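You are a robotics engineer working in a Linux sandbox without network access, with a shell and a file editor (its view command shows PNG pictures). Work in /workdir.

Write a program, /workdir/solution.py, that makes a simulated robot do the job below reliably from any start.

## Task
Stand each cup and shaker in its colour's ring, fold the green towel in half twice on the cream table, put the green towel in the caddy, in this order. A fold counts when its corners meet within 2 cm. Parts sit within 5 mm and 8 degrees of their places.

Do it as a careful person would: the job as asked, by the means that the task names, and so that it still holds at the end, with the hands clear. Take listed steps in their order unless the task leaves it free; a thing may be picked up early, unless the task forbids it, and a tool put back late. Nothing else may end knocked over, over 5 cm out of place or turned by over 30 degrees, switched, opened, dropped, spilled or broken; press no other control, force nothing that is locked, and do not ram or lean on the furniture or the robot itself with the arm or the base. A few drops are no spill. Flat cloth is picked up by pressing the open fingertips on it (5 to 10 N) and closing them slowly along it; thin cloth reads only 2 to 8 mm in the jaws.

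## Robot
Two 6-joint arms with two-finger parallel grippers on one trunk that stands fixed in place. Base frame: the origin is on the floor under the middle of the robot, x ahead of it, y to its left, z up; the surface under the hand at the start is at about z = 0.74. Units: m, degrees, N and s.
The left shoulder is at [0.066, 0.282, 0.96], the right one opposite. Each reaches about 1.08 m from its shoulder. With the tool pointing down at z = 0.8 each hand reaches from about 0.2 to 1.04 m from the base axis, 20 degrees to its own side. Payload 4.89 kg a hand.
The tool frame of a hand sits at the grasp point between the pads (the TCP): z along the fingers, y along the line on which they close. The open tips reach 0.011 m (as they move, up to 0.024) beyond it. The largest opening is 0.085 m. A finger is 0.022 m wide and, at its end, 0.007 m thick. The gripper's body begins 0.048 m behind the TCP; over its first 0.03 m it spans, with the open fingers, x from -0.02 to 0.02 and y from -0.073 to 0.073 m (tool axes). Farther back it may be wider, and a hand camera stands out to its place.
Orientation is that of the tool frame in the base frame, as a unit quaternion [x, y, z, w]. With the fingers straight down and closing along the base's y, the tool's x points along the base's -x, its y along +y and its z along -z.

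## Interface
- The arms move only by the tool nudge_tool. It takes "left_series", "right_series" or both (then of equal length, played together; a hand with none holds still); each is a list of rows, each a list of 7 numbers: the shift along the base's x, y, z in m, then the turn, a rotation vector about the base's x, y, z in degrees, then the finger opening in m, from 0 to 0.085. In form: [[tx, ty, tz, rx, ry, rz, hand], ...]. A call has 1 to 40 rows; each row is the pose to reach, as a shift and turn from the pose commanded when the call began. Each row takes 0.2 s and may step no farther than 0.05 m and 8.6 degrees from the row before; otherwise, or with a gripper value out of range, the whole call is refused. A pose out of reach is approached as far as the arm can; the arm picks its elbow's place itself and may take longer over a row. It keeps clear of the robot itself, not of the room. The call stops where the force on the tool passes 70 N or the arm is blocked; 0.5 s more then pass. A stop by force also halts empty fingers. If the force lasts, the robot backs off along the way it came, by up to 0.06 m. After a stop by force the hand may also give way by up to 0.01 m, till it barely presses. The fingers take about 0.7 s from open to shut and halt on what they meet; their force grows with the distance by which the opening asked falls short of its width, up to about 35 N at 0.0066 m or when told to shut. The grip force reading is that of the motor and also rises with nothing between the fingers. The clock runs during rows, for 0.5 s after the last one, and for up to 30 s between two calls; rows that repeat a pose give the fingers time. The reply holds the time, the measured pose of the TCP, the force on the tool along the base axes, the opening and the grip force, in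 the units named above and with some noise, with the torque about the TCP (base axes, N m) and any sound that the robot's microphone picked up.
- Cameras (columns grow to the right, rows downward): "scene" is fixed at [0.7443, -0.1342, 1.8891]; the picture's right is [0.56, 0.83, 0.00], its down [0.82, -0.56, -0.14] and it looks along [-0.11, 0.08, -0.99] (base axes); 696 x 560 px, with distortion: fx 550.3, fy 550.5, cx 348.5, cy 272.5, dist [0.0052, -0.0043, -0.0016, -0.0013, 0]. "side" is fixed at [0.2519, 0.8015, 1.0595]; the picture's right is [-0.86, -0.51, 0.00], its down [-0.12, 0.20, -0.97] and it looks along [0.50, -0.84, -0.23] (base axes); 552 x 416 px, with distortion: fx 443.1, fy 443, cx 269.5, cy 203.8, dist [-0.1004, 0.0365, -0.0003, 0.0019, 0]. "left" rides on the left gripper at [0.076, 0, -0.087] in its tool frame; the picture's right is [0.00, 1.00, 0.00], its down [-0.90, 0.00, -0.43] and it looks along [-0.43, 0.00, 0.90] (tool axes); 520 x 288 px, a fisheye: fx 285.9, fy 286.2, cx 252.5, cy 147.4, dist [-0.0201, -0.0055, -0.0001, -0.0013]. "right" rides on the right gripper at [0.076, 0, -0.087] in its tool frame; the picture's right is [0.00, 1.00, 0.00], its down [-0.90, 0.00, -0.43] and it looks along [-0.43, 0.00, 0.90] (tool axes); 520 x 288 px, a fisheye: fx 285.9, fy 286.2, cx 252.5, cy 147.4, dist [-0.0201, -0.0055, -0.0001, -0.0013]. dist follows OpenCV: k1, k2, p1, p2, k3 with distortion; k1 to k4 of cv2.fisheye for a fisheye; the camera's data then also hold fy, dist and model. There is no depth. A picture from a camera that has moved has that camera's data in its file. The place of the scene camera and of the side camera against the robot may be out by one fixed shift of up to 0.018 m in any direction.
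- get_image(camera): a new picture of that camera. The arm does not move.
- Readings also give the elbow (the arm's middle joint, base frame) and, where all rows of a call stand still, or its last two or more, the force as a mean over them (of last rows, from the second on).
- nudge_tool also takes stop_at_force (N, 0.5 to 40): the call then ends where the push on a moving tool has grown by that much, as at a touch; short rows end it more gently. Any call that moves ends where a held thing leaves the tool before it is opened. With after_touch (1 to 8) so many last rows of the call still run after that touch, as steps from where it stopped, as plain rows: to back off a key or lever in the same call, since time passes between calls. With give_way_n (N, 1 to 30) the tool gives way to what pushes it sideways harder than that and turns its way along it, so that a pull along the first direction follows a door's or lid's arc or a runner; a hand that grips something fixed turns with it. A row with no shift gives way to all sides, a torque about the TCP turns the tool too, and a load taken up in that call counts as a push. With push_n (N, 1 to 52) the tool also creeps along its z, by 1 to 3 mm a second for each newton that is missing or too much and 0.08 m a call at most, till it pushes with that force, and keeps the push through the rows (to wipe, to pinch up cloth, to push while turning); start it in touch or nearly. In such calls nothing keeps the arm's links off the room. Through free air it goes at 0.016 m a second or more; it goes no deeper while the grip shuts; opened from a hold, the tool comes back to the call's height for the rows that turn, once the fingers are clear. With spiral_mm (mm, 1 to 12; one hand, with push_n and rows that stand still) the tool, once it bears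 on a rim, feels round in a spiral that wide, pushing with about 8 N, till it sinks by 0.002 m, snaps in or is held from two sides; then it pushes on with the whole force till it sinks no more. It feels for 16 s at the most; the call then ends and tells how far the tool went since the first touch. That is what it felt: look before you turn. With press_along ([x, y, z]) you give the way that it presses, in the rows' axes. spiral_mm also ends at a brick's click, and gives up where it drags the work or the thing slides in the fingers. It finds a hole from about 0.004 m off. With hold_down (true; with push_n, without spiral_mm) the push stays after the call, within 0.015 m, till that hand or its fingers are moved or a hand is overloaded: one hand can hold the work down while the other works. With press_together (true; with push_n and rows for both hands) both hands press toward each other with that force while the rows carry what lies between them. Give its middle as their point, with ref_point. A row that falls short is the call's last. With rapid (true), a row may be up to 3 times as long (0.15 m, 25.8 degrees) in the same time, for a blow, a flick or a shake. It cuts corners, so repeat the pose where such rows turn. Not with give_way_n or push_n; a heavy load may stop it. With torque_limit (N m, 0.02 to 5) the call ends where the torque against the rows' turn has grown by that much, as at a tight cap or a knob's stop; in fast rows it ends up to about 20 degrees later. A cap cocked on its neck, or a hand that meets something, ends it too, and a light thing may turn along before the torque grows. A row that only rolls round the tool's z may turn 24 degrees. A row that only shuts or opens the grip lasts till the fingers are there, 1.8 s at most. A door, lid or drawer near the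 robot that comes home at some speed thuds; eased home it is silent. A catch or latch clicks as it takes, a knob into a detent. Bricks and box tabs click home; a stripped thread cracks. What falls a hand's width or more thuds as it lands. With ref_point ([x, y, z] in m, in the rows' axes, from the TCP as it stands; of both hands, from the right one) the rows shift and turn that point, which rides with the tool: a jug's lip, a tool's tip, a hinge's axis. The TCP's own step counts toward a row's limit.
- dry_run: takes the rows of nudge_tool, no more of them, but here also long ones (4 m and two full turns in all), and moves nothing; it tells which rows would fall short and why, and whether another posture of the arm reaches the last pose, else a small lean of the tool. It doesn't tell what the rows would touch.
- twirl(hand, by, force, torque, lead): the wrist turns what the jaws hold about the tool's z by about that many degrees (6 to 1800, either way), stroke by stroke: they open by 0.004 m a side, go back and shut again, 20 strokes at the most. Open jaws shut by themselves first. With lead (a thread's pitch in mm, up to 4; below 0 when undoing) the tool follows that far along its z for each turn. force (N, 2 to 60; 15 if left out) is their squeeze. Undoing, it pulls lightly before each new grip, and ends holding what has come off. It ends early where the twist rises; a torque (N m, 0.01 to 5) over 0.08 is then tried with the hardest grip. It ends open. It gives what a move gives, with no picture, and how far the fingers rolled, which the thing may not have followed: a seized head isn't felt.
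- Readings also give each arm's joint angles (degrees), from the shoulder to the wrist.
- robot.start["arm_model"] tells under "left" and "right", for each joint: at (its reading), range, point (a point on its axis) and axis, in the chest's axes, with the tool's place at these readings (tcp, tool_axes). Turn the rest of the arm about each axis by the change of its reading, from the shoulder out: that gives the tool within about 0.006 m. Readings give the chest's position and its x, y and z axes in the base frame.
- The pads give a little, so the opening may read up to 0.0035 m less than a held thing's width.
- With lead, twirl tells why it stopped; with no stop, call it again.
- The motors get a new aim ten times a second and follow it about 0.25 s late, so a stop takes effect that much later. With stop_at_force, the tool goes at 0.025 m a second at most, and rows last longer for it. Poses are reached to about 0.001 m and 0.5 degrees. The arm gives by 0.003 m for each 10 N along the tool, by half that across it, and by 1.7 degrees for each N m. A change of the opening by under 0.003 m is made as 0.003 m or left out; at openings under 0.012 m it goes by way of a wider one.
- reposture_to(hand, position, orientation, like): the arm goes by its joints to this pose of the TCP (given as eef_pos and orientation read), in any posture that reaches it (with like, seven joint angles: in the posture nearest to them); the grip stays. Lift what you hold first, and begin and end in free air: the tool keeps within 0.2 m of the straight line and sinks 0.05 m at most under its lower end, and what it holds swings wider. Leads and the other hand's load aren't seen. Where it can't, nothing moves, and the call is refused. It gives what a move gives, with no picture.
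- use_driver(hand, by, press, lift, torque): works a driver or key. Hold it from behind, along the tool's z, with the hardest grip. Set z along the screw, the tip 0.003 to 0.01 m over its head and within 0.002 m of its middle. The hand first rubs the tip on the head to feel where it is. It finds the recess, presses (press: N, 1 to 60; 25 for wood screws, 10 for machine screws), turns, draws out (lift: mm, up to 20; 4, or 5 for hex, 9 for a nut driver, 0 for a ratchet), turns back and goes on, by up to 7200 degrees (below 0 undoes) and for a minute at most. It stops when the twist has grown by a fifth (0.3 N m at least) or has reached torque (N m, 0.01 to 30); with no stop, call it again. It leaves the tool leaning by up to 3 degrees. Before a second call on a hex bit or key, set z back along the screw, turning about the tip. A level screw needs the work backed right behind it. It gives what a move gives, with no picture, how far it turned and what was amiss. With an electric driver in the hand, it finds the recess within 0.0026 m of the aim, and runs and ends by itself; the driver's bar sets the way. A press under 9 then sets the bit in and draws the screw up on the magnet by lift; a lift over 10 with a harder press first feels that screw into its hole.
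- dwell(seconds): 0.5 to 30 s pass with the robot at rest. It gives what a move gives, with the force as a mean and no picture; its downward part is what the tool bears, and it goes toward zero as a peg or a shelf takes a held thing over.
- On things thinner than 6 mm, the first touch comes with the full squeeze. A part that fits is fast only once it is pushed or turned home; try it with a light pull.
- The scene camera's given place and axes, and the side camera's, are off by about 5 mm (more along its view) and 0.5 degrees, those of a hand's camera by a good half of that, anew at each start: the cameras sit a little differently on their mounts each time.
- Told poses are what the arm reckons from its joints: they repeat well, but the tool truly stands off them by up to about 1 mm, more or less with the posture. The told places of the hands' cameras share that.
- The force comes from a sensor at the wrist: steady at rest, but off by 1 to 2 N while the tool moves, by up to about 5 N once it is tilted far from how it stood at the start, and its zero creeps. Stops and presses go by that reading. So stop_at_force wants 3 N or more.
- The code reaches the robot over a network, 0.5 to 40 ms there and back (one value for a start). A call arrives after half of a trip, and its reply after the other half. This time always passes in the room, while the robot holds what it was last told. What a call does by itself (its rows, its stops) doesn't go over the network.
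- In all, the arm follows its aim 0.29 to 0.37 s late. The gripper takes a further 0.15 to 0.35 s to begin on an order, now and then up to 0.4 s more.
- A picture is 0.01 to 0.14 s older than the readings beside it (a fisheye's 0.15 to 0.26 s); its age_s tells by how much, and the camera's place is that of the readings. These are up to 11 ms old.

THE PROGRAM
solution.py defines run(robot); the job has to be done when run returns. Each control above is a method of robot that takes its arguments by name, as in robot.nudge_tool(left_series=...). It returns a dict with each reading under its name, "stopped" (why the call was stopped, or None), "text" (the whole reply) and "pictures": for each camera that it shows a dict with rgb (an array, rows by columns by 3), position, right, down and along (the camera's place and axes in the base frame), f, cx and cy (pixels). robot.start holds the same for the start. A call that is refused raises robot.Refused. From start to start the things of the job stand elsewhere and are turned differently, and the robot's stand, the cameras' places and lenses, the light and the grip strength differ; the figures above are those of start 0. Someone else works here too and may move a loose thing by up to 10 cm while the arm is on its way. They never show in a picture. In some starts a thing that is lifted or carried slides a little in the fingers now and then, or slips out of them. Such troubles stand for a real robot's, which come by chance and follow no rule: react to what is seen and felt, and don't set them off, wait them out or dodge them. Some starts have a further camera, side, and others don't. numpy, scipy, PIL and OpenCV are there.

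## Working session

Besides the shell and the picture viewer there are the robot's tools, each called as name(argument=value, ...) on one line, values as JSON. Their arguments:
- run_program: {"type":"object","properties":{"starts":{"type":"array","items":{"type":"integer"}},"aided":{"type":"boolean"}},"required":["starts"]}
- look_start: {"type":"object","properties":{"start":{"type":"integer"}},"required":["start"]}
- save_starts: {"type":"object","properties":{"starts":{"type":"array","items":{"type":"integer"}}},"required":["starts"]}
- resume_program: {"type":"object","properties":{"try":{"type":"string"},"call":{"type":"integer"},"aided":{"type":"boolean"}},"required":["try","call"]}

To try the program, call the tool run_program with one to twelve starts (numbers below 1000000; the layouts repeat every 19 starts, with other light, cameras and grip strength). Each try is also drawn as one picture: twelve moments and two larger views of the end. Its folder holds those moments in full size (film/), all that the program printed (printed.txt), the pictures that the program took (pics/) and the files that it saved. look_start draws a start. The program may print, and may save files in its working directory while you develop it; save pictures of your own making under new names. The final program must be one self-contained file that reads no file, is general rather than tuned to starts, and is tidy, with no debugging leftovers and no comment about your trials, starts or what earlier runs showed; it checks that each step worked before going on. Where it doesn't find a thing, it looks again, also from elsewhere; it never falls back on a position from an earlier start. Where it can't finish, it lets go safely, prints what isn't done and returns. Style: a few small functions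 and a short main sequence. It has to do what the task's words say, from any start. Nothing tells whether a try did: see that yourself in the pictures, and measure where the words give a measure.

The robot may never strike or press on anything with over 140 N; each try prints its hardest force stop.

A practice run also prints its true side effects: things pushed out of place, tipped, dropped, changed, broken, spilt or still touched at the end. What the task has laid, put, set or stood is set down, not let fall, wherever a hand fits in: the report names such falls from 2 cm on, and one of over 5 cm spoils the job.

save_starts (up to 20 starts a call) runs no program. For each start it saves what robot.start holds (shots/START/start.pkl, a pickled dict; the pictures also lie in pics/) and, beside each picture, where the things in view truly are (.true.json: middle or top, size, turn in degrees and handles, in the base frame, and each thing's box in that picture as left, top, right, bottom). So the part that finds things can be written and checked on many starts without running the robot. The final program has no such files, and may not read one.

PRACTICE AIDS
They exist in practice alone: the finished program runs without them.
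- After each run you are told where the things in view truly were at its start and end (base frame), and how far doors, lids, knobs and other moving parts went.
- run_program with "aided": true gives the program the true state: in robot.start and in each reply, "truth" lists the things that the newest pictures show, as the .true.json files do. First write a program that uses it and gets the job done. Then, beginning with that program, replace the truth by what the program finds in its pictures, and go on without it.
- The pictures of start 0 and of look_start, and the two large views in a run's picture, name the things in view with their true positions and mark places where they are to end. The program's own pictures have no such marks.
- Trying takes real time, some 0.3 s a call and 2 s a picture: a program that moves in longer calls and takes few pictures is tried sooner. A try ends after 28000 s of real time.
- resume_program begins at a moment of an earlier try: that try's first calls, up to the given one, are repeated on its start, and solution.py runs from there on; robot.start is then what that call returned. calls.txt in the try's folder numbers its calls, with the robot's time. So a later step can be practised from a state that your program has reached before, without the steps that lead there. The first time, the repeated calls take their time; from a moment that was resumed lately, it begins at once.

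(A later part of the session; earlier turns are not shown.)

```bash
cd /workdir && cat src/vision.py src/pieces.py
```

```text
# ---------------------------------------------------------------- cameras

def project(picture, points):
    """Pixels (column, row) of points in the base frame; far outside the picture if behind it."""
    d = np.asarray(points, float) - picture["position"]
    x, y, z = (d @ np.asarray(picture[axis], float) for axis in ("right", "down", "along"))
    k = [*picture.get("dist", ()), 0, 0, 0, 0, 0]
    if picture.get("model") == "fisheye":
        r = np.maximum(np.hypot(x, y), 1e-9)
        t = np.arctan2(r, z)
        s = t * (1 + t**2 * (k[0] + t**2 * (k[1] + t**2 * (k[2] + t**2 * k[3])))) / r
        u, v, seen = x * s, y * s, t < 1.3
    else:
        x, y = x / np.maximum(z, 1e-6), y / np.maximum(z, 1e-6)
        r2 = np.minimum(x * x + y * y, 2.0)
        s = 1 + r2 * (k[0] + r2 * (k[1] + r2 * k[4]))
        u = x * s + 2 * k[2] * x * y + k[3] * (r2 + 2 * x * x)
        v = y * s + k[2] * (r2 + 2 * y * y) + 2 * k[3] * x * y
        seen = r2 < 2.0
    pixels = np.stack([picture["cx"] + picture["f"] * u,
                       picture["cy"] + picture.get("fy", picture["f"]) * v], axis=-1)
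    return np.where(seen[..., None], pixels, -1e4)


def sample(image, pixels, outside=0):
    """The image's values at these pixels."""
    flat = np.asarray(pixels, np.float32).reshape(-1, 2)
    padded = np.zeros((-(-len(flat) // 1024) * 1024, 2), np.float32)
    padded[:len(flat)] = flat
    out = cv2.remap(image, padded.reshape(-1, 1024, 2), None, cv2.INTER_LINEAR,
                    borderMode=cv2.BORDER_CONSTANT, borderValue=(outside,) * 4)
    return out.reshape(len(padded), -1)[:len(flat)].reshape(np.shape(pixels)[:-1] + image.shape[2:])


class Grid:
    """A level raster over the table; its rows run along x and its columns along y."""

    def __init__(self, centre, half, cell):
        self.cell = cell
        count = np.round(2 * np.broadcast_to(half, 2) / cell).astype(int) + 1
        self.origin = np.asarray(centre, float)[:2] - (count - 1) * cell / 2
        self.xy = self.origin + np.moveaxis(np.indices(count), 0, -1) * cell

    def view(self, picture, image, z, outside=0):
        return sample(image, project(picture, at_height(self.xy, z)), outside)

    def read(self, raster, xy, outside=0):
        return sample(raster.astype(np.float32), ((np.asarray(xy) - self.origin) / self.cell)[..., ::-1], outside)


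def log_colour(rgb):
    """Red against green, blue against green and lightness, as logarithms."""
    r, g, b = np.moveaxis(np.log(np.asarray(rgb, np.float32) + 4), -1, 0)
    return np.stack([r - g, b - g, (r + g + b) / 3], axis=-1)


def ramp(x, zero, one):
    return np.clip((x - zero) / (one - zero), 0, 1)


def table_colours(pictures, table):
    """How the bare cream table looks to each camera; it serves as the white balance."""
    grid = Grid(table, TABLE_HALF - 0.03, 0.008)

    def usual(camera, where):
        rgb = grid.view(pictures[camera], pictures[camera]["rgb"], TABLE_Z)
        seen = log_colour(rgb[where & (rgb.min(axis=-1) > 45) & (rgb.max(axis=-1) < 254)])
        if len(seen) < 20:
            return np.array([0.11, -0.2, 5.4])
        few = seen[::len(seen) // 300 + 1]
        alike = norm((few[:, None] - few) * (1, 1, 0.15)) < 0.05
        return np.median(few[alike[np.argmax(alike.sum(axis=1))]], axis=0)

    above = log_colour(grid.view(pictures["scene"], pictures["scene"]["rgb"], TABLE_Z))
    bare = ndimage.binary_erosion(norm((above - usual("scene", True)) * (1, 1, 0.15)) < 0.12, iterations=2)
    return {camera: usual(camera, bare) for camera in ("scene", *HANDS)}


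CREAM = np.array([0.05, -0.12, 0.0])
WOOD = np.array([0.16, -0.27])
HUES = {"red": (-3, 12, 0.25), "orange": (-40, 19, 0.4), "yellow": (-77, 12, 0.4),
        "green": (-140, 26, 0.3), "blue": (132, 28, 0.2), "purple": (76, 30, 0.14)}


class View:
    """A picture with its colours balanced, its edges marked and the robot's fingers blanked out."""

    def __init__(self, picture, white, hands=()):
        self.picture = picture
        rgb = picture["rgb"].astype(np.float32)
        self.colour = (log_colour(cv2.GaussianBlur(rgb, (0, 0), 0.8)) - white + CREAM).astype(np.float32)
        self.clear = np.ones(rgb.shape[:2], np.float32)
        self.clear = self.without([block for q in hands for block in finger_blocks(q)]).clear
        smooth = cv2.GaussianBlur(rgb, (0, 0), 0.9)
        dx, dy = (cv2.Sobel(smooth, -1, *order) / 8 for order in ((1, 0), (0, 1)))
        power = dot(dx, dx) + dot(dy, dy)
        scale = np.sqrt(power + 1e-6) * (2 * cv2.GaussianBlur(np.sqrt(power), (0, 0), 3) + 3)
        self.edges = np.dstack([dot(dx, dx) - dot(dy, dy), 2 * dot(dx, dy)]) * (self.clear / scale)[..., None]
        self.soft_edges = 2 * cv2.GaussianBlur(self.edges, (0, 0), 2.0)
        self.likenesses = {}

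    def without(self, blocks):
        """The view with these convex blocks of points blanked out."""
        view = copy(self)
        view.clear, view.likenesses = self.clear.copy(), {}
        for block in blocks:
            pixels = project(self.picture, block)
            if (pixels[:, 0] > -1e3).sum() > 2:
                outline = cv2.convexHull(np.round(pixels[pixels[:, 0] > -1e3]).astype(np.int32))
                cv2.fillConvexPoly(view.clear, outline, 0)
                cv2.polylines(view.clear, [outline], True, 0, 4)
        return view

    def likeness(self, name):
        """From 0 to 1, how much each pixel has the named colour."""
        if name not in self.likenesses:
            strength, light = norm(self.colour[..., :2]), self.colour[..., 2]
            greener, bluer = (dot(self.colour[..., :2] - CREAM[:2], heading(a)) for a in (-158, 112))
            if name == "white":
                like = ramp(norm(self.colour[..., :2] - CREAM[:2] / 2), 0.28, 0.14) * ramp(light, -1.4, -0.9)
            elif name == "outlined":
                edges = self.edges * (ramp(norm(self.edges), 0.2, 0.35) * self.clear)[..., None]
                like = cv2.GaussianBlur(norm(edges), (0, 0), 14) - norm(cv2.GaussianBlur(edges, (0, 0), 14))
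            elif name == "paint":
                like = cv2.GaussianBlur(ramp(norm(self.colour[..., :2] - WOOD), 0.1, 0.35), (0, 0), 1.5)
            elif name == "wood":
                like = ramp(norm(self.colour[..., :2] - WOOD), 0.16, 0.08)
            elif name == "board":
                like = ramp(greener, 0.1, 0.2) * ramp(bluer, 0.09, 0.13) * ramp(bluer, 0.3, 0.24)
            elif name == "towel":
                like = ramp(greener, 0.1, 0.3) * ramp(bluer, 0.13, 0.08) * ramp(bluer, -0.3, -0.2)
            elif name == "black":
                like = ramp(strength, 0.32, 0.2) * ramp(light, -0.7, -1.1)
            else:
                hue, spread, least = HUES[name]
                like = ramp(abs(wrap(bearing(self.colour) - hue)), 1.5 * spread, 0.7 * spread)
                like *= ramp(strength, least, least + 0.16)
            self.likenesses[name] = like.astype(np.float32)
        return self.likenesses[name]


def finger_blocks(q):
    """Corner points of convex blocks that cover both fingers of a hand."""
    half, tip = q[6] / 2, tip_reach(q[6])
    sections = [(0.012, half, half + 0.009, tip + 0.001), (0.012, half, half + 0.016, tip - 0.036),
                (0.017, half - 0.002, half + 0.028, tip - 0.044), (0.021, 0.0, 0.075, -0.08)]
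    return [q[:3] + rotation(q).apply([(sx * x, side * y, z) for x, *ys, z in pair for y in ys for sx in (-1, 1)])
            for side in (-1, 1) for pair in zip(sections, sections[1:])]


def normals_of(curves):
    """Unit normals of curves of pixels that run along the second last axis."""
    return across(unit(np.gradient(curves, axis=-2)))


def edge_strength(view, pixels, normals, soft=False):
    x, y = normals[..., 0], normals[..., 1]
    return dot(sample(view.soft_edges if soft else view.edges, pixels), np.stack([x * x - y * y, 2 * x * y], axis=-1))


def align(outlines, views, spread, reaches, strength=edge_strength):
    """Fits a model to the edges in the views, from its parameters at zero, which may vary by about spread.

    outlines(parameters, view) gives curves of pixels and which of their points can be seen.
    Returns the parameters and the share of those points that lie on an edge.
    """
    x, spread = np.zeros(len(spread)), np.asarray(spread, float)
    for reach in reaches:
        found, steps = [], np.arange(-reach, reach + 0.1, 0.25)
        for view in views:
            curves, shown = outlines(x * spread, view)
            shown = shown & (sample(view.clear, curves) > 0.9)
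            points, normals = curves[shown], normals_of(curves)[shown]
            if shown.any():
                profile = strength(view, points[:, None] + steps[:, None] * normals[:, None], normals[:, None])
                peak = np.argmax(profile * (1 - 0.4 * (steps / reach) ** 2), axis=1)
                near = np.maximum(profile, 0) ** 4 * (abs(steps - steps[peak, None]) < 1.1) + 1e-12
                offset = (near @ steps) / near.sum(axis=1)
                weight = ramp(profile.max(axis=1), 0.12, 0.4)
                found.append((view, shown, points + offset[:, None] * normals, normals, weight))
        if not found:
            return x * spread, 0.0

        def misses(x):
            return np.concatenate([dot(outlines(x * spread, view)[0][shown] - points, normals)
                                   for view, shown, points, normals, _ in found])

        weights = np.concatenate([f[-1] for f in found])
        slopes = np.column_stack([misses(x + 0.01 * e) - misses(x) for e in np.eye(len(x))]) / 0.01
        miss, change = misses(x), np.zeros(len(x))
        for soft in reach * np.array([1.0, 0.6, 0.4, 0.3, 0.3]):
            w = 0.5 * weights / (1 + ((miss + slopes @ change) / soft) ** 2)
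            change = -np.linalg.solve(slopes.T @ (w[:, None] * slopes) + np.eye(len(x)), slopes.T @ (w * miss) + x)
        x = x + change
    return x * spread, float(np.mean(weights * (abs(misses(x)) < 1.3)))


AXES = ("right", "down", "along")


def mounted(picture, q, mount):
    """The picture with its camera placed by the hand's pose and the mount (place and axes in the tool frame)."""
    place, *axes = rotation(q).apply(mount)
    return dict(picture, position=q[:3] + place, **dict(zip(AXES, axes)))


def find_mount(pictures, poses):
    """How a hand's camera truly sits, from where its pictures show the open pads."""
    told = rotation(poses[0]).inv().apply([pictures[0]["position"] - poses[0][:3], *(pictures[0][a] for a in AXES)])
    half, tip = FULL_OPEN / 2, tip_reach(FULL_OPEN) - 0.0007
    corners = np.array([(-0.0102, half + 0.0003, tip - 0.03), (-0.0102, half, tip),
                        (0.0102, half, tip), (0.0102, half + 0.007, tip)])
    pad = np.linspace(corners[:-1], corners[1:], 18, axis=1)[:, 2:-2]
    pads = DOWN.apply(np.concatenate([pad, pad * (1, -1, 1)]).reshape(-1, 3)).reshape(6, -1, 3)

    def mount(x):
        return np.vstack([told[0] + x[:3], Rot.from_rotvec(x[3:]).apply(told[1:])])

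    def outlines(x, view):
        return project(mounted(view.picture, pose((0, 0), 0), mount(x)), pads), np.ones(pads.shape[:2], bool)

    views = [View(picture, np.zeros(3)) for picture in pictures]
    error, quality = max((align(outlines, views, [0.003] * 6, (reach, 0.7 * reach, 6, 4, 2, 2)) for reach in (22, 14, 8)),
                         key=lambda fit: fit[1])
    return mount(error) if quality > 0.7 else told


def find_table(picture):
    """The middle of the table, from the steps in brightness at its four edges."""
    grid = Grid((0.65, 0.0), (0.7, 1.0), 0.004)
    top = grid.view(picture, np.log(picture["rgb"].astype(np.float32).mean(axis=2) + 10), TABLE_Z, np.nan)
    centre = []
    for axis, half in enumerate(TABLE_HALF):
        lines = np.moveaxis(top, axis, 0)
        rise = np.nan_to_num(np.clip(lines[2:] - lines[:-2], -0.2, 0.2)).sum(axis=1)
        span = round(2 * half / grid.cell)
        centre.append(grid.origin[axis] + (np.argmax(rise[:-span] - rise[span:]) + 1) * grid.cell + half)
    return np.array(centre)


# ---------------------------------------------------------------- cups and shakers

PROFILES = {"cup": np.array([[-0.035, 0.0272], [0.035, 0.0283]]),
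            "shaker": np.array([[-0.036, 0.016], [0.0247, 0.0158], [0.0316, 0.0157], [0.036, 0.0128]])}


@dataclass(frozen=True, eq=False)
class Piece:
    """A cup or shaker with its axis from foot to top; centre and axis may be arrays of guesses."""
    colour: str
    kind: str
    centre: np.ndarray = None
    axis: np.ndarray = None

    @property
    def name(self):
        return f"{self.colour} {self.kind}"

    @property
    def profile(self):
        """Its circles: how far along the axis from the centre, and their radii."""
        return PROFILES[self.kind]

    @property
    def radius(self):
        return self.profile[:, 1].max()

    @property
    def tilt(self):
        return np.degrees(np.arccos(np.clip(self.axis[2], -1, 1)))

    def resting(self, xy, axis=UP, floor=TABLE_Z):
        """The piece with that axis and its lowest point on the floor."""
        along, radius = self.profile.T
        drop = (norm(axis[..., None, :2]) * radius - axis[..., 2:] * along).max(axis=-1)
        return replace(self, centre=at_height(xy, floor + drop), axis=axis)

    def settled(self):
        """The fitted pose made upright or level, and set on the table, where it nearly is."""
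        axis = {0: UP, 6: self.lying(bearing(self.axis)), 12: -UP}.get(round(self.tilt / 15), self.axis)
        floor = self.centre[2] - self.resting(self.centre, axis, 0.0).centre[2]
        return self.resting(self.centre, axis, floor if floor > TABLE_Z + 0.002 else TABLE_Z)

    def lying(self, direction):
        """Its axis when it lies on its side."""
        rise, widening = self.profile[1] - self.profile[0]
        return unit(at_height(heading(direction), widening / rise))

    def frame(self):
        side = unit(np.cross(UP, self.axis) + (0, 1e-6, 0))
        return Rot.from_matrix(np.column_stack([np.cross(side, self.axis), side, self.axis]))

    def moved(self, shift, turn=(0.0, 0.0, 0.0)):
        return replace(self, centre=self.centre + shift, axis=Rot.from_rotvec(turn).apply(self.axis))

    def cloud(self):
        along, angle = np.meshgrid(np.linspace(*self.profile[[0, -1], 0], 12), np.arange(0, 360, 15))
        rings = np.interp(along, *self.profile.T)[..., None] * heading(angle)
        return self.centre + self.frame().apply(at_height(rings, along).reshape(-1, 3))

    def seen_from(self, view):
        """The camera's height along the axis and distance from it, and the axes toward and across it."""
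        to_camera = view.picture["position"] - self.centre
        height = dot(to_camera, self.axis)[..., None]
        out = to_camera - height * self.axis
        return height, norm(out)[..., None] + 1e-6, unit(out), np.cross(self.axis, unit(out))

    def pixels(self, view, local):
        """Pixels of points given as (toward the camera, across, along the axis)."""
        axes = np.stack([*self.seen_from(view)[2:], self.axis], axis=-2)
        return project(view.picture, self.centre[..., None, None, :] + local @ axes[..., None, :, :])

    def outlines(self, view, count=28):
        """Its circles and its two sides as curves of pixels, and which of their points face the camera."""
        height, distance = self.seen_from(view)[:2]
        along, radius = self.profile.T
        around = heading((np.arange(count) + 0.5) * 360 / count)
        limit = (radius[:-1] + (height - along[:-1]) * np.diff(radius) / np.diff(along)) / distance
        limits = np.concatenate([np.where(height < along[0], -2, 2), limit, np.where(height > along[-1], -2, 2)], axis=-1)
        circles = at_height(radius[:, None, None] * around, along[:, None])
        t = np.linspace(0.05, 0.95, count)
        turn = heading(np.degrees(np.arccos(np.clip(limit[..., :1], -1, 1))) * [-1, 1])[..., None, :]
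        sides = at_height(np.interp(t, (0, 1), radius[:2])[:, None] * turn, np.interp(t, (0, 1), along[:2]))
        curves = np.concatenate([np.broadcast_to(circles, sides.shape[:-3] + circles.shape), sides], axis=-3)
        shown = around[:, 0] > np.minimum(limits[..., :-1], limits[..., 1:])[..., None]
        has_sides = np.broadcast_to(abs(limit[..., :1, None]) < 0.8, sides.shape[:-1])
        return self.pixels(view, curves), np.concatenate([shown, has_sides], axis=-2)

    def colour_match(self, views):
        """From 0 to 1, how well the colours inside its outline agree with the views."""
        along, side = np.meshgrid(np.linspace(-0.028, 0.028, 6), np.array([-0.6, 0, 0.6]) * self.profile[0, 1])
        sums = 0
        for view in views:
            height, distance = (v[..., None] for v in self.seen_from(view)[:2])
            pixels = self.pixels(view, np.stack([0 * along, side, along], axis=-1))
            surface = along + (height - along) * np.minimum(self.radius / distance, 1)
            capped = (surface > self.profile[1, 0]) & (self.kind == "shaker")
            clear, like = sample(view.clear, pixels), sample(view.likeness(self.colour), pixels)
            metal = np.maximum(sample(view.likeness("white"), pixels), 0.6 * (1 - like))
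            sums = sums + np.sum([like * clear * ~capped, clear * ~capped, metal * clear * capped, clear * capped], axis=(-1, -2))
        return sums[0] / (sums[1] + 2) * (0.5 + 0.5 * (sums[2] + 1) / (sums[3] + 1))

    def edge_match(self, views, soft=False):
        """About 0 to 1, how well its circles and both its sides follow edges in the views."""
        total = length = 0
        for view in views:
            curves, shown = self.outlines(view, 14 if soft else 28)
            steps = np.gradient(curves, axis=-2)
            weight = shown * sample(view.clear, curves) * np.minimum(norm(steps), 20)
            total = total + (edge_strength(view, curves, across(unit(steps)), soft) * weight).sum(axis=-1)
            length = length + weight.sum(axis=-1)
        parts = np.maximum(total, 0) / (length + 8)
        return (parts ** 0.5 * length).sum(axis=-1) ** 2 / (length.sum(axis=-1) + 40) ** 2

    def match(self, views, soft=False):
        return self.edge_match(views, soft) * np.sqrt(0.02 + self.colour_match(views))

    def fitted(self, views, shift, turn, reaches=(6, 4, 2, 2)):
        """The piece moved onto the edges in the views, by about these rows of shifts and turns."""
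        def place(x):
            return self.moved(x[:len(shift)] @ shift, x[len(shift):] @ turn)
        return place(align(lambda x, view: place(x).outlines(view), views, np.ones(len(shift) + len(turn)), reaches)[0])


PIECES = ([Piece(colour, "cup") for colour in ("red", "yellow", "blue", "orange")]
          + [Piece(colour, "shaker") for colour in ("purple", "green", "black", "white")])


def overhead(grid, views, image, z):
    """The mean over the views of image(view), as seen from above at height z."""
    total, clear = (sum(grid.view(view.picture, f(view), z) for view in views) for f in (image, lambda view: view.clear))
    return total / (clear + 0.1)


def disc(radius):
    return cv2.getStructuringElement(cv2.MORPH_ELLIPSE, (2 * round(radius) + 1,) * 2)


def towel_mask(grid, views, z):
    """Where the towel is: the largest green patch, with its stripes filled in."""
    green = (overhead(grid, views, lambda view: view.likeness("towel") * view.clear, z) > 0.4).astype(np.uint8)
    labels, count = ndimage.label(cv2.morphologyEx(green, cv2.MORPH_CLOSE, disc(0.012 / grid.cell)))
    areas = np.bincount(labels.ravel(), minlength=2)[1:] * grid.cell ** 2
    return ndimage.binary_fill_holes(labels == np.argmax(areas) + 1) & (areas.max() > 0.008)


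def likely_spots(cue, views, grid, area, count):
    """Places within the area where that cue stands out."""
    like = overhead(grid, views, lambda view: view.likeness(cue) * view.clear, TABLE_Z + 0.028)
    blob = (ndimage.gaussian_filter(like, 2.5) - 0.6 * ndimage.gaussian_filter(like, 7)) * area
    peaks = (blob == ndimage.maximum_filter(blob, 7)) & (blob > max(0.004, 0.15 * blob.max()))
    return list(grid.xy[peaks][np.argsort(-blob[peaks])[:count]])


def rough_poses(piece, views, spot):
    """The best few of many standing, leaning and lying poses near that spot, with their scores."""
    axes = np.vstack([UP, unit(at_height(heading(np.arange(0, 360, 45)), 3.7)), piece.lying(np.arange(0, 360, 15))])
    offsets = Grid((0, 0), 0.021, 0.006).xy.reshape(-1, 2)
    a, o, floor = (v.ravel() for v in np.meshgrid(range(len(axes)), range(len(offsets)), (0.003, 0.028)))
    guess = piece.resting(spot + offsets[o], axes[a], TABLE_Z + floor)
    likely = np.argsort(-guess.colour_match(views) - (a == 0) + 0.1 * (floor > 0.01))[:2400 if piece.colour == "white" else 900]
    guess = replace(guess, centre=guess.centre[likely], axis=guess.axis[likely])
    score = guess.match(views, soft=True)
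    for bonus in ((a[likely] == 0), 0, 0):
        i = np.argmax(score + bonus)
        yield score[i], replace(guess, centre=guess.centre[i], axis=guess.axis[i])
        score[(guess.axis @ guess.axis[i] > 0.98) & (norm(guess.centre - guess.centre[i]) < 0.012)] = -1


def refitted(piece, views):
    """The score and pose of the piece moved onto the edges in the views; a leaning one may turn out upright."""
    shifts, turns = 0.005 * np.eye(3), 0.08 * np.eye(3)
    fits = [piece.fitted(views, shifts, turns)]
    if piece.tilt < 25:
        fits.append(replace(piece, axis=UP).fitted(views, shifts, 0 * turns))
    score, best = max(((fit.match(views) * (0.92 if fit.tilt else 1), fit) for fit in fits), key=lambda found: found[0])
    return score, best.settled()


def find_piece(piece, views, grid, others):
    """The score and pose of the piece's best fit to the views on that grid."""
    views = [view.without([other.cloud() for other in others]) for view in views]
    towel = towel_mask(grid, views, TABLE_Z + 0.015)
    cue = "outlined" if piece.colour == "white" else piece.colour
    spots = likely_spots(cue, views, grid, ~towel, 4) + likely_spots(cue, views, grid, towel, 3)
    spots += likely_spots("outlined", views, grid, ~towel, 8)[4 * (cue == "outlined"):] * (piece.kind == "shaker")

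    def ranked(found):
        crowded = any(norm(found[1].centre - other.centre) < 0.028 for other in others)
        on_towel = piece.colour in ("green", "white", "black") and grid.read(towel, found[1].centre[:2]) > 0.5
        return found[0] * (0.0 if crowded else 0.65 if on_towel else 1.0)

    rough = sorted((found for spot in spots for found in rough_poses(piece, views, spot)), key=ranked, reverse=True)
    again = [found for _, guess in rough[:4] for found in rough_poses(piece, views, guess.centre[:2])]
    fits = [refitted(guess, views) for _, guess in rough[:4] + sorted(again, key=ranked, reverse=True)[:5]]
    fits += [refitted(replace(fit, axis=fit.axis * (-1, -1, 1)), views) for _, fit in fits if fit.tilt > 60]
    return max([(0.0, piece)] + [(ranked(found), found[1]) for found in fits], key=lambda found: found[0])
```

```bash
cd /workdir && cat src/caddy.py src/plan.py src/room.py
```

```text
# ---------------------------------------------------------------- the caddy

CADDY_HALF = np.array([0.18, 0.155])
CADDY_FLOOR, PLATE_Z, CADDY_TOP = 0.746, 0.77, 0.776
COMPARTMENT = np.array([-0.062, 0.0])
RINGS = np.array([(x, y) for x in (0.1398, 0.0757) for y in (0.105, 0.035, -0.035, -0.105)])
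RING_KINDS = ["cup"] * 4 + ["shaker"] * 4
RING_INNER, RING_OUTER = np.repeat([0.029, 0.0175], 4), np.repeat([0.0344, 0.0224], 4)


@dataclass(frozen=True, eq=False)
class Caddy:
    """The caddy's place; its own x runs from the compartment to the plate with the rings."""
    centre: np.ndarray
    yaw: float

    def world(self, xy):
        return self.centre + turned(xy, self.yaw)

    def circles(self, radii):
        return at_height(self.world(RINGS[:, None] + radii[:, None, None] * heading(np.arange(0, 361, 10))), PLATE_Z)

    def cloud(self):
        xy = Grid((0, 0), CADDY_HALF, 0.005).xy.reshape(-1, 2)
        wall = (abs(xy) > CADDY_HALF - 0.007).any(axis=1)
        return at_height(self.world(xy), np.where(wall, CADDY_TOP, PLATE_Z))[wall | (xy[:, 0] > 0.048)]

    def fitted(self, views):
        """The caddy moved onto the rings in the views, and the share of their rims that agree."""
        def place(x):
            return Caddy(self.centre + x[:2], self.yaw + x[2])

        def outlines(x, view, radii):
            curves = project(view.picture, np.concatenate([place(x).circles(r) for r in radii]))
            return curves, np.ones(curves.shape[:2], bool)

        rough = align(lambda x, view: outlines(x, view, [(RING_INNER + RING_OUTER) / 2]), views, (0.004, 0.004, 1.0),
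                      (9, 6, 4), lambda view, pixels, _: sample(view.likeness("paint"), pixels))[0]
        fine, agreement = align(lambda x, view: outlines(rough + x, view, [RING_OUTER]), views, (0.002, 0.002, 0.5), (3, 2, 2))
        return place(rough + fine), agreement

    def ring_numbers(self, view):
        """Which ring has the colour of each piece."""
        colours = np.median(sample(view.colour, project(view.picture, self.circles((RING_INNER + RING_OUTER) / 2))), axis=1)
        strength, light = norm(colours[:, :2]), colours[:, 2]
        misfits = [abs(wrap(bearing(colours) - HUES[p.colour][0])) / 90 - strength if p.colour in HUES
                   else strength + (light if p.colour == "black" else -light) for p in PIECES]
        other_kind = np.array([[p.kind != kind for kind in RING_KINDS] for p in PIECES])
        return dict(zip((p.name for p in PIECES), linear_sum_assignment(np.array(misfits) + 100 * other_kind)[1]))


def find_caddy(views, grid, yaws):
    """The best place on the grid for a wooden box with painted rings."""
    wood = overhead(grid, views, lambda view: view.likeness("wood") * view.clear, PLATE_Z)
    paint = overhead(grid, views, lambda view: view.likeness("paint") * view.clear, PLATE_Z)
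    paint = cv2.morphologyEx(paint, cv2.MORPH_TOPHAT, disc(0.036 / grid.cell))
    around, found = Grid((0, 0), 0.28, grid.cell).xy, []
    for yaw in yaws:
        xy = turned(around, -yaw)
        off_ring = abs(norm(xy[:, :, None] - RINGS) - (RING_INNER + RING_OUTER) / 2).min(axis=-1)
        beyond = (abs(xy) - CADDY_HALF).max(axis=-1)
        box, rings = (beyond < 0) - 0.5 * (beyond < 0.03), 8.0 * (off_ring < 0.004)
        score = sum(cv2.filter2D(image, -1, template, borderType=cv2.BORDER_CONSTANT) for image, template in ((wood, box), (paint, rings)))
        found.append((score.max(), Caddy(grid.xy.reshape(-1, 2)[np.argmax(score)], yaw)))
    return max(found, key=lambda f: f[0])[1]


# ---------------------------------------------------------------- planning grasps

PITCHES = np.arange(-120, 121, 7.5)
SPINS = np.arange(0, 360, 15)


def hover(q):
    """Where the hand waits before a grasp, with the piece in view."""
    return shifted(q, 0.085 * unit(UP - rotation(q).apply(UP)))


def grasps(hand, piece, slack, table, clouds, shunned=()):
    """For each pitch of the tool against the piece's axis: the best pose round that axis and its cost."""
    angles = np.stack(np.meshgrid(SPINS, PITCHES), axis=-1).reshape(-1, 2)
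    turns = piece.frame() * Rot.from_euler("ZY", angles, degrees=True) * DOWN
    width = 2 * piece.radius
    spots = piece.centre + 0.009 * piece.axis - (tip_reach(width) - 0.008) * turns.apply(UP)
    poses = pose_of(spots, turns, min(width + slack, FULL_OPEN), facing(hand, piece.centre))
    cost = np.full(len(poses), 10 * IMPOSSIBLE)
    fit = norm(poses[:, 3:5]) < 61
    q = poses[fit]
    stages = (q, opened(q, width), raised(q, 0.03), (q + hover(q)) / 2, hover(q), over(q), over(hover(q)))
    if fit.any():
        cost[fit] = np.max([risk(hand, stage, table, clouds) for stage in stages], axis=0)
        cost[fit] += (norm(q[:, 3:5]) / 110) ** 2 + (abs(q[:, 5] - facing(hand, piece.centre)) / 500) ** 2
    for failed in shunned:
        cost += 0.3 * (norm(poses[:, :3] - failed[:3]) < 0.02) * ((turns * rotation(failed).inv()).magnitude() < 0.5)
    best = np.arange(len(PITCHES)) * len(SPINS) + cost.reshape(len(PITCHES), -1).argmin(axis=1)
    return poses[best], cost[best]


# ---------------------------------------------------------------- what is where

class Room(Rig):
    """The robot with its cameras calibrated, and what is known about the things on the table."""

    def __init__(self, robot):
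        super().__init__(robot)
        pictures = robot.start["pictures"]
        self.table = find_table(pictures["scene"])
        self.white = table_colours(pictures, self.table)
        self.mount = {h: find_mount([pictures[h]], [self.measured(h)]) for h in HANDS}
        self.grid = Grid(self.table, TABLE_HALF + 0.02, 0.005)
        self.board = self.towel = np.zeros(self.grid.xy.shape[:2], bool)
        self.caddy = self.rings = None
        self.loose, self.placed = {}, set()

    def look(self, *cameras):
        views = []
        for camera, picture in zip(cameras, self.pictures(*cameras)):
            hands = {h: opened(self.measured(h), min(self.width(h), FULL_OPEN)) for h in HANDS}
            if camera in HANDS:
                picture = mounted(picture, hands[camera], self.mount[camera])
            views.append(View(picture, self.white[camera], hands.values()))
        return views

    def travel(self, hand, goal):
        if self.go(hand, *route(self.at[hand], goal, self.table)):
            raise Mishap("the arm was stopped on its way")

    def park(self, *hands):
        rests = {h: rest_pose(h, self.table) for h in hands}
        paths = {h: route(self.at[h], q, self.table) for h, q in rests.items() if norm(self.at[h][:3] - q[:3]) > 0.01}
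        if paths:
            self.move(paths)

    def overview(self):
        self.park(*HANDS)
        views = self.look("scene")
        self.note_flat_things(views)
        return views

    def note_flat_things(self, views):
        """Keeps track of where the towel and the board lie."""
        seen = sum(self.grid.view(view.picture, view.clear, TABLE_Z) for view in views) > 0.99
        teal = overhead(self.grid, views, lambda view: view.likeness("board") * view.clear, TABLE_Z + 0.008) > 0.45
        self.towel = towel_mask(self.grid, views, TABLE_Z + 0.005)
        self.board = np.where(seen & ~self.towel, ndimage.binary_opening(teal, iterations=3), self.board)

    def seated(self, piece):
        """The piece standing in its ring."""
        return piece.resting(self.caddy.world(RINGS[self.rings[piece.name]]), UP, CADDY_FLOOR)

    def note(self, piece):
        self.forget(piece)
        if piece.tilt < 8 and norm((piece.centre - self.seated(piece).centre) * (1, 1, 0.5)) < 0.006:
            self.placed.add(piece.name)
        else:
            self.loose[piece.name] = piece

    def forget(self, piece):
        self.loose.pop(piece.name, None)
        self.placed.discard(piece.name)

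    def missing(self):
        return [piece for piece in PIECES if piece.name not in self.loose and piece.name not in self.placed]

    def others(self, piece=None):
        known = [*self.loose.values(), *(self.seated(p) for p in PIECES if p.name in self.placed)]
        return [other for other in known if piece is None or other.name != piece.name]

    def clouds(self, piece=None):
        """What a hand has to keep clear of while it handles that piece, and by how much."""
        others = [other.cloud() for other in self.others(piece)]
        return [(cKDTree(self.caddy.cloud()), 0.004)] + ([(cKDTree(np.vstack(others)), 0.012)] if others else [])

    def in_caddy(self, xy):
        return (abs(turned(xy - self.caddy.centre, -self.caddy.yaw)) < CADDY_HALF).all(axis=-1)

    def clearance(self, taken=False):
        """For each cell of the grid, how far it lies inside the free part of the table that the hands work well on."""
        xy = self.grid.xy
        reach = np.min([norm(xy - shoulder(h)[:2]) for h in HANDS], axis=0)
        taken = taken | self.board | self.in_caddy(xy) | (abs(xy - self.table) > TABLE_HALF).any(axis=-1) | (abs(reach - 0.61) > 0.31)
        return (ndimage.distance_transform_edt(~taken) - ndimage.distance_transform_edt(taken)) * self.grid.cell


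def look_around(room, spot, distance=0.28, yaws=(-90, 0, 90)):
    """Views of that spot from several sides, by the nearer hand."""
    hand = "left" if spot[1] > room.table[1] else "right"
    room.park(OTHER[hand])
    views = []
    for yaw in sorted(yaws, key=lambda yaw: yaw * np.sign(room.at[hand][5] + 1e-3), reverse=True):
        q = view_pose(hand, at_height(spot, TABLE_Z + 0.025), distance, yaw, room.table)
        if q is not None and not room.go(hand, *route(room.at[hand], q, room.table)):
            views += room.look(hand)
    return views


def locate_caddy(room):
    """Finds the caddy in the overview and measures it from near by."""
    for distance in (0.25, 0.3, 0.2):
        rough = find_caddy(room.overview(), Grid(room.table, TABLE_HALF, 0.004), np.arange(-180, 180, 6))
        views = look_around(room, rough.world(RINGS.mean(axis=0)), distance, [0])
        if views:
            room.caddy = find_caddy(views, Grid(rough.centre, 0.3, 0.004), rough.yaw + np.arange(-9, 10, 3))
            room.caddy, agreement = room.caddy.fitted([views[0].without([p.cloud() for p in room.others()])])
            if agreement > 0.6:
                room.rings = room.rings or room.caddy.ring_numbers(views[0])
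                return
    raise Failed("the caddy's rings were not found")


def search_spots(room, hint):
    """Where to look for missing pieces: near the hint, where the overview shows their colours, then everywhere."""
    if hint is not None:
        yield hint
    views = room.overview()
    area = ~room.towel & ~room.in_caddy(room.grid.xy) & (abs(room.grid.xy - room.table) < TABLE_HALF - 0.02).all(axis=-1)
    spots = [spot for p in room.missing() if p.colour in HUES for spot in likely_spots(p.colour, views, room.grid, area, 1)]
    if spots:
        yield from [np.median(spots, axis=0), *spots]
    yield from (room.table + (x, y) for y in (0.42, 0.14, -0.14, -0.42) for x in (-0.22, 0.0, 0.22))


def locate_pieces(room, hint):
    """Looks until it is known where every cup and shaker is."""
    visited = []
    for spot in search_spots(room, hint) if room.missing() else ():
        if any(norm(spot - other) < 0.06 for other in visited):
            continue
        visited.append(spot)
        views = look_around(room, spot)
        low, high = np.maximum(spot - 0.25, room.table - TABLE_HALF), np.minimum(spot + 0.25, room.table + TABLE_HALF)
        for piece in room.missing() if views else ():
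            score, found = find_piece(piece, views, Grid((low + high) / 2, (high - low) / 2, 0.005), room.others())
            if score > 0.25:
                room.note(found)
        if not room.missing():
            return
    if room.missing():
        raise Failed("not found: " + ", ".join(piece.name for piece in room.missing()))
```

```bash
cd /workdir && cat src/handle.py
```

```text
# ---------------------------------------------------------------- moving cups and shakers

ORIGIN = pose((0, 0), 0)


def riding(piece, before, after):
    """Where a held piece is after the hand has gone from one pose to another."""
    turn = rotation(after) * rotation(before).inv()
    return replace(piece, centre=after[:3] + turn.apply(piece.centre - before[:3]), axis=turn.apply(piece.axis))


def taking(q, piece, goal):
    """Where the hand at q has to go to bring a held piece to goal."""
    turn = Rot.align_vectors([goal.axis], [piece.axis])[0]
    return pose_of(goal.centre + turn.apply(q[:3] - piece.centre), turn * rotation(q), q[6], q[5])


def holds(room, hand, piece):
    return abs(room.width(hand) - 2 * piece.radius + 0.0007) < 0.003


def spare_spot(room, piece):
    """A free place between the arms for setting the piece down and taking it anew."""
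    taken = room.towel.copy()
    for other in room.others(piece):
        taken |= norm(room.grid.xy - other.centre[:2]) < 0.03
    merit = np.minimum(room.clearance(taken), 0.13) - 0.1 * norm(room.grid.xy - room.table - (-0.22, 0))
    return room.grid.xy.reshape(-1, 2)[np.argmax(merit)]


def best_move(room, piece, shunned):
    """The cheapest next move for the piece: into its ring, or first to a spare spot, stood up or laid toward the robot."""
    clouds, spot = room.clouds(piece), spare_spot(room, piece)
    goals = (room.seated(piece), piece.resting(spot), piece.resting(spot, piece.lying(180)))
    leaves = {h: [grasps(h, goal, 0.01, room.table, clouds) for goal in goals] for h in HANDS}
    at_ring = min(leaves[h][0][1].min() for h in HANDS)
    waiting = IMPOSSIBLE * (at_ring > IMPOSSIBLE and not room.in_caddy(piece.centre[:2]))
    extras = (3.0 * (piece.tilt > 45) - min(at_ring, 5), 0.4 + waiting, 1.6 + waiting)
    moves = []
    for hand in HANDS:
        takes, take_cost = grasps(hand, piece, 0.022, room.table, clouds, shunned)
        for goal, (poses, cost), extra in zip(goals, leaves[hand], extras):
            best = np.argmin(take_cost + cost)
            moves.append((take_cost[best] + cost[best] + extra, hand, piece, goal, takes[best], poses[best]))
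    return min(moves, key=lambda move: move[0])


def look_closely(room, hand, piece):
    """The piece as the hand's camera now shows it."""
    score, seen = refitted(piece, [room.look(hand)[0].without([other.cloud() for other in room.others(piece)])])
    if score < 0.17 or norm(seen.centre - piece.centre) > 0.02 or seen.axis @ piece.axis < 0.93:
        raise Mishap(f"the {piece.name} is not where it was")
    return seen


def take(room, hand, piece, q):
    """Grips the piece in that pose; returns it as it would be with the hand at ORIGIN."""
    room.travel(hand, hover(q))
    seen = look_closely(room, hand, piece)
    q = taking(q, piece, seen)
    room.go(hand, 0.6 * hover(q) + 0.4 * q)
    if not room.go(hand, q, stop_at_force=6):
        room.grip([hand], 2 * piece.radius - 0.007)
    if room.at[hand][6] > 2 * piece.radius or not holds(room, hand, piece):
        let_go(room, hand, q[6])
        raise Mishap(f"the {piece.name} was not gripped")
    load = riding(seen, room.measured(hand), ORIGIN)
    return replace(load, centre=load.centre * (1, 0, 1), axis=unit(load.axis * (1, 0, 1)))


def let_go(room, hand, opening):
    room.grip([hand], opening)
    room.go(hand, hover(room.at[hand]))


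def low_route(room, hand, load, goal):
    """A way to over the goal that keeps the hand and its load as low as the things on the table allow."""
    corners = route(room.at[hand], over(goal), room.table)[:-1] or [over(room.at[hand]), over(goal)]
    poses = np.vstack([np.linspace(a, b, int(norm(b[:2] - a[:2]) / 0.04) + 2)[:-1] for a, b in zip(corners, corners[1:])] + corners[-1:])
    spheres = np.vstack([hand_spheres(goal[6]), np.pad(DOWN.apply(load.cloud()[::5]), ((0, 0), (0, 1)))])
    centres = poses[:, None, :3] + np.einsum("nij,kj->nki", rotation(poses).as_matrix(), spheres[:, :3])
    heap = at_height(room.grid.xy[room.towel], TABLE_Z + 0.05)
    things = cKDTree(np.vstack([heap, room.caddy.cloud(), *(other.cloud() for other in room.others(load))]))
    lifts = np.arange(0.05, -0.1, -0.01)
    moved = centres + lifts[:, None, None, None] * UP
    gaps = np.minimum(things.query(moved, distance_upper_bound=0.1)[0], moved[..., 2] - TABLE_Z) - spheres[:, 3]
    lowest = np.maximum(np.cumprod(gaps.min(axis=-1) > 0.022, axis=0).sum(axis=0) - 1, 0)
    return raised(poses, ndimage.maximum_filter1d(lifts[lowest], 5))


def bring(room, hand, load, goal):
    """Carries the load to that pose of the hand, and feels its way down at the end."""
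    goal = opened(goal, room.at[hand][6])
    for _ in range(3):
        stop = room.go(hand, *low_route(room, hand, load, goal)) or room.go(hand, goal, stop_at_force=5)
        if not holds(room, hand, load):
            raise Mishap(f"the {load.name} slipped")
        if "left the tool" not in (stop or ""):
            break
    if stop:
        raise Mishap("the arm was stopped on its way")


def look_in_hand(room, hand, load):
    """Measures how the load sits in the fingers, which it may have slid in; returns it and the view."""
    view, q = room.look(hand)[0], room.measured(hand)
    piece, (x, y, z) = riding(load, ORIGIN, q), rotation(q).as_matrix().T
    guesses = [piece.moved(-slide * UP, turn * y) for slide in (0, 0.005, 0.011) for turn in (0, -0.08, 0.08, -0.2, 0.2)]
    fits = [guess.fitted([view], np.array([0.001 * x, 0.002 * z]), np.array([(0.04 if i else 0.006) * y]))
            for i, guess in enumerate(guesses)]
    scores = [fit.match([view]) * (0.75 if i else 1.0) for i, fit in enumerate(fits)]
    return riding(fits[np.argmax(scores)], q, ORIGIN), view


def set_down(room, hand, load, goal):
    """Lowers the load onto goal till it bears; on the rim of a ring it feels round for the hole."""
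    q = taking(room.at[hand], riding(load, ORIGIN, room.at[hand]), goal)
    room.go(hand, shifted(room.at[hand], q[:2] - room.at[hand][:2]), raised(q, room.at[hand][2] - q[2]), hold=1)
    stop = room.go(hand, raised(q, 0.005), step=0.003, stop_at_force=4)
    if stop and room.at[hand][2] > q[2] + 0.012 and room.in_caddy(goal.centre[:2]) and holds(room, hand, load):
        room.go(hand, room.at[hand], hold=2, push_n=8, spiral_mm=4, press_along=[0, 0, -1])
        room.at[hand] = room.measured(hand)
        stop = room.at[hand][2] > q[2] + 0.018
    if not stop:
        room.go(hand, raised(room.at[hand], q[2] - 0.008 - room.at[hand][2]), step=0.002, stop_at_force=4)
    if not holds(room, hand, load):
        raise Mishap(f"the {load.name} slipped")
    return room.at[hand][2] < q[2] + 0.012


def insert(room, hand, load, q):
    """Brings the load over its ring, measures both, and puts it in."""
    bring(room, hand, load, raised(q, 0.044))
    for _ in range(3):
        load, view = look_in_hand(room, hand, load)
        hidden = [riding(load, ORIGIN, room.at[hand]), *room.others(load)]
        caddy, agreement = room.caddy.fitted([view.without([piece.cloud() for piece in hidden])])
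        if agreement < 0.5:
            break
        room.caddy, above = caddy, room.at[hand]
        if set_down(room, hand, load, room.seated(load)):
            return
        room.go(hand, raised(room.at[hand], above[2] - room.at[hand][2]))
    raise Mishap(f"the {load.name} did not go into its ring")


def put_aside(room, hand, load):
    """Sets what the hand still holds down on a spare spot."""
    q = shifted(room.at[hand], spare_spot(room, load) - room.at[hand][:2])
    held = riding(load, ORIGIN, q)
    goal = held.resting(held.centre, held.axis)
    bring(room, hand, load, raised(taking(q, held, goal), 0.02))
    set_down(room, hand, load, goal)
    let_go(room, hand, 2 * load.radius + 0.015)


def move_piece(room, hand, piece, goal, take_at, leave_at):
    room.park(OTHER[hand])
    load = take(room, hand, piece, take_at)
    room.forget(piece)
    try:
        if room.in_caddy(goal.centre[:2]):
            insert(room, hand, load, leave_at)
            goal = room.seated(piece)
        else:
            bring(room, hand, load, raised(leave_at, 0.02))
            set_down(room, hand, look_in_hand(room, hand, load)[0], goal)
    except Mishap:
        if holds(room, hand, load):
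            put_aside(room, hand, load)
        raise
    let_go(room, hand, leave_at[6])
    room.note(look_closely(room, hand, goal))


def check_rings(room):
    """Looks at the rings again, and forgets the pieces that do not stand in them."""
    locate_caddy(room)
    views = look_around(room, room.caddy.world(RINGS.mean(axis=0)), 0.2)
    for piece in room.others():
        score, seen = refitted(piece, [view.without([other.cloud() for other in room.others(piece)]) for view in views])
        room.note(seen) if score > 0.15 else room.forget(piece)


def stand_pieces(room):
    """Moves cups and shakers, always the easiest next, until each is seen standing in its ring."""
    locate_caddy(room)
    hint, shunned, mishaps = None, [], Counter()
    for _ in range(70):
        locate_pieces(room, hint)
        if not room.loose:
            check_rings(room)
            if len(room.placed) == len(PIECES):
                return
            hint = room.caddy.centre
            continue
        moves = [best_move(room, piece, shunned) for piece in room.loose.values()]
        cost, hand, piece, *move = min(moves, key=lambda m: m[0] + 1.0 * (m[2].kind == "shaker") + 0.3 * mishaps[m[2].name])
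        if cost >= IMPOSSIBLE - 5 * room.in_caddy(move[0].centre[:2]):
            raise Failed("no hand can get at: " + ", ".join(room.loose))
        try:
            move_piece(room, hand, piece, *move)
        except Mishap as mishap:
            print("Trying again:", mishap)
            mishaps[piece.name] += 1
            shunned.append(move[1])
            hint = room.at[hand][:2]
            for other in list(room.loose.values()):
                if other.name == piece.name or norm(other.centre[:2] - hint) < 0.25:
                    room.forget(other)
            room.go(hand, over(room.at[hand]))
            if "ring" in str(mishap):
                locate_caddy(room)
    raise Failed("too many mishaps with the cups and shakers")
```

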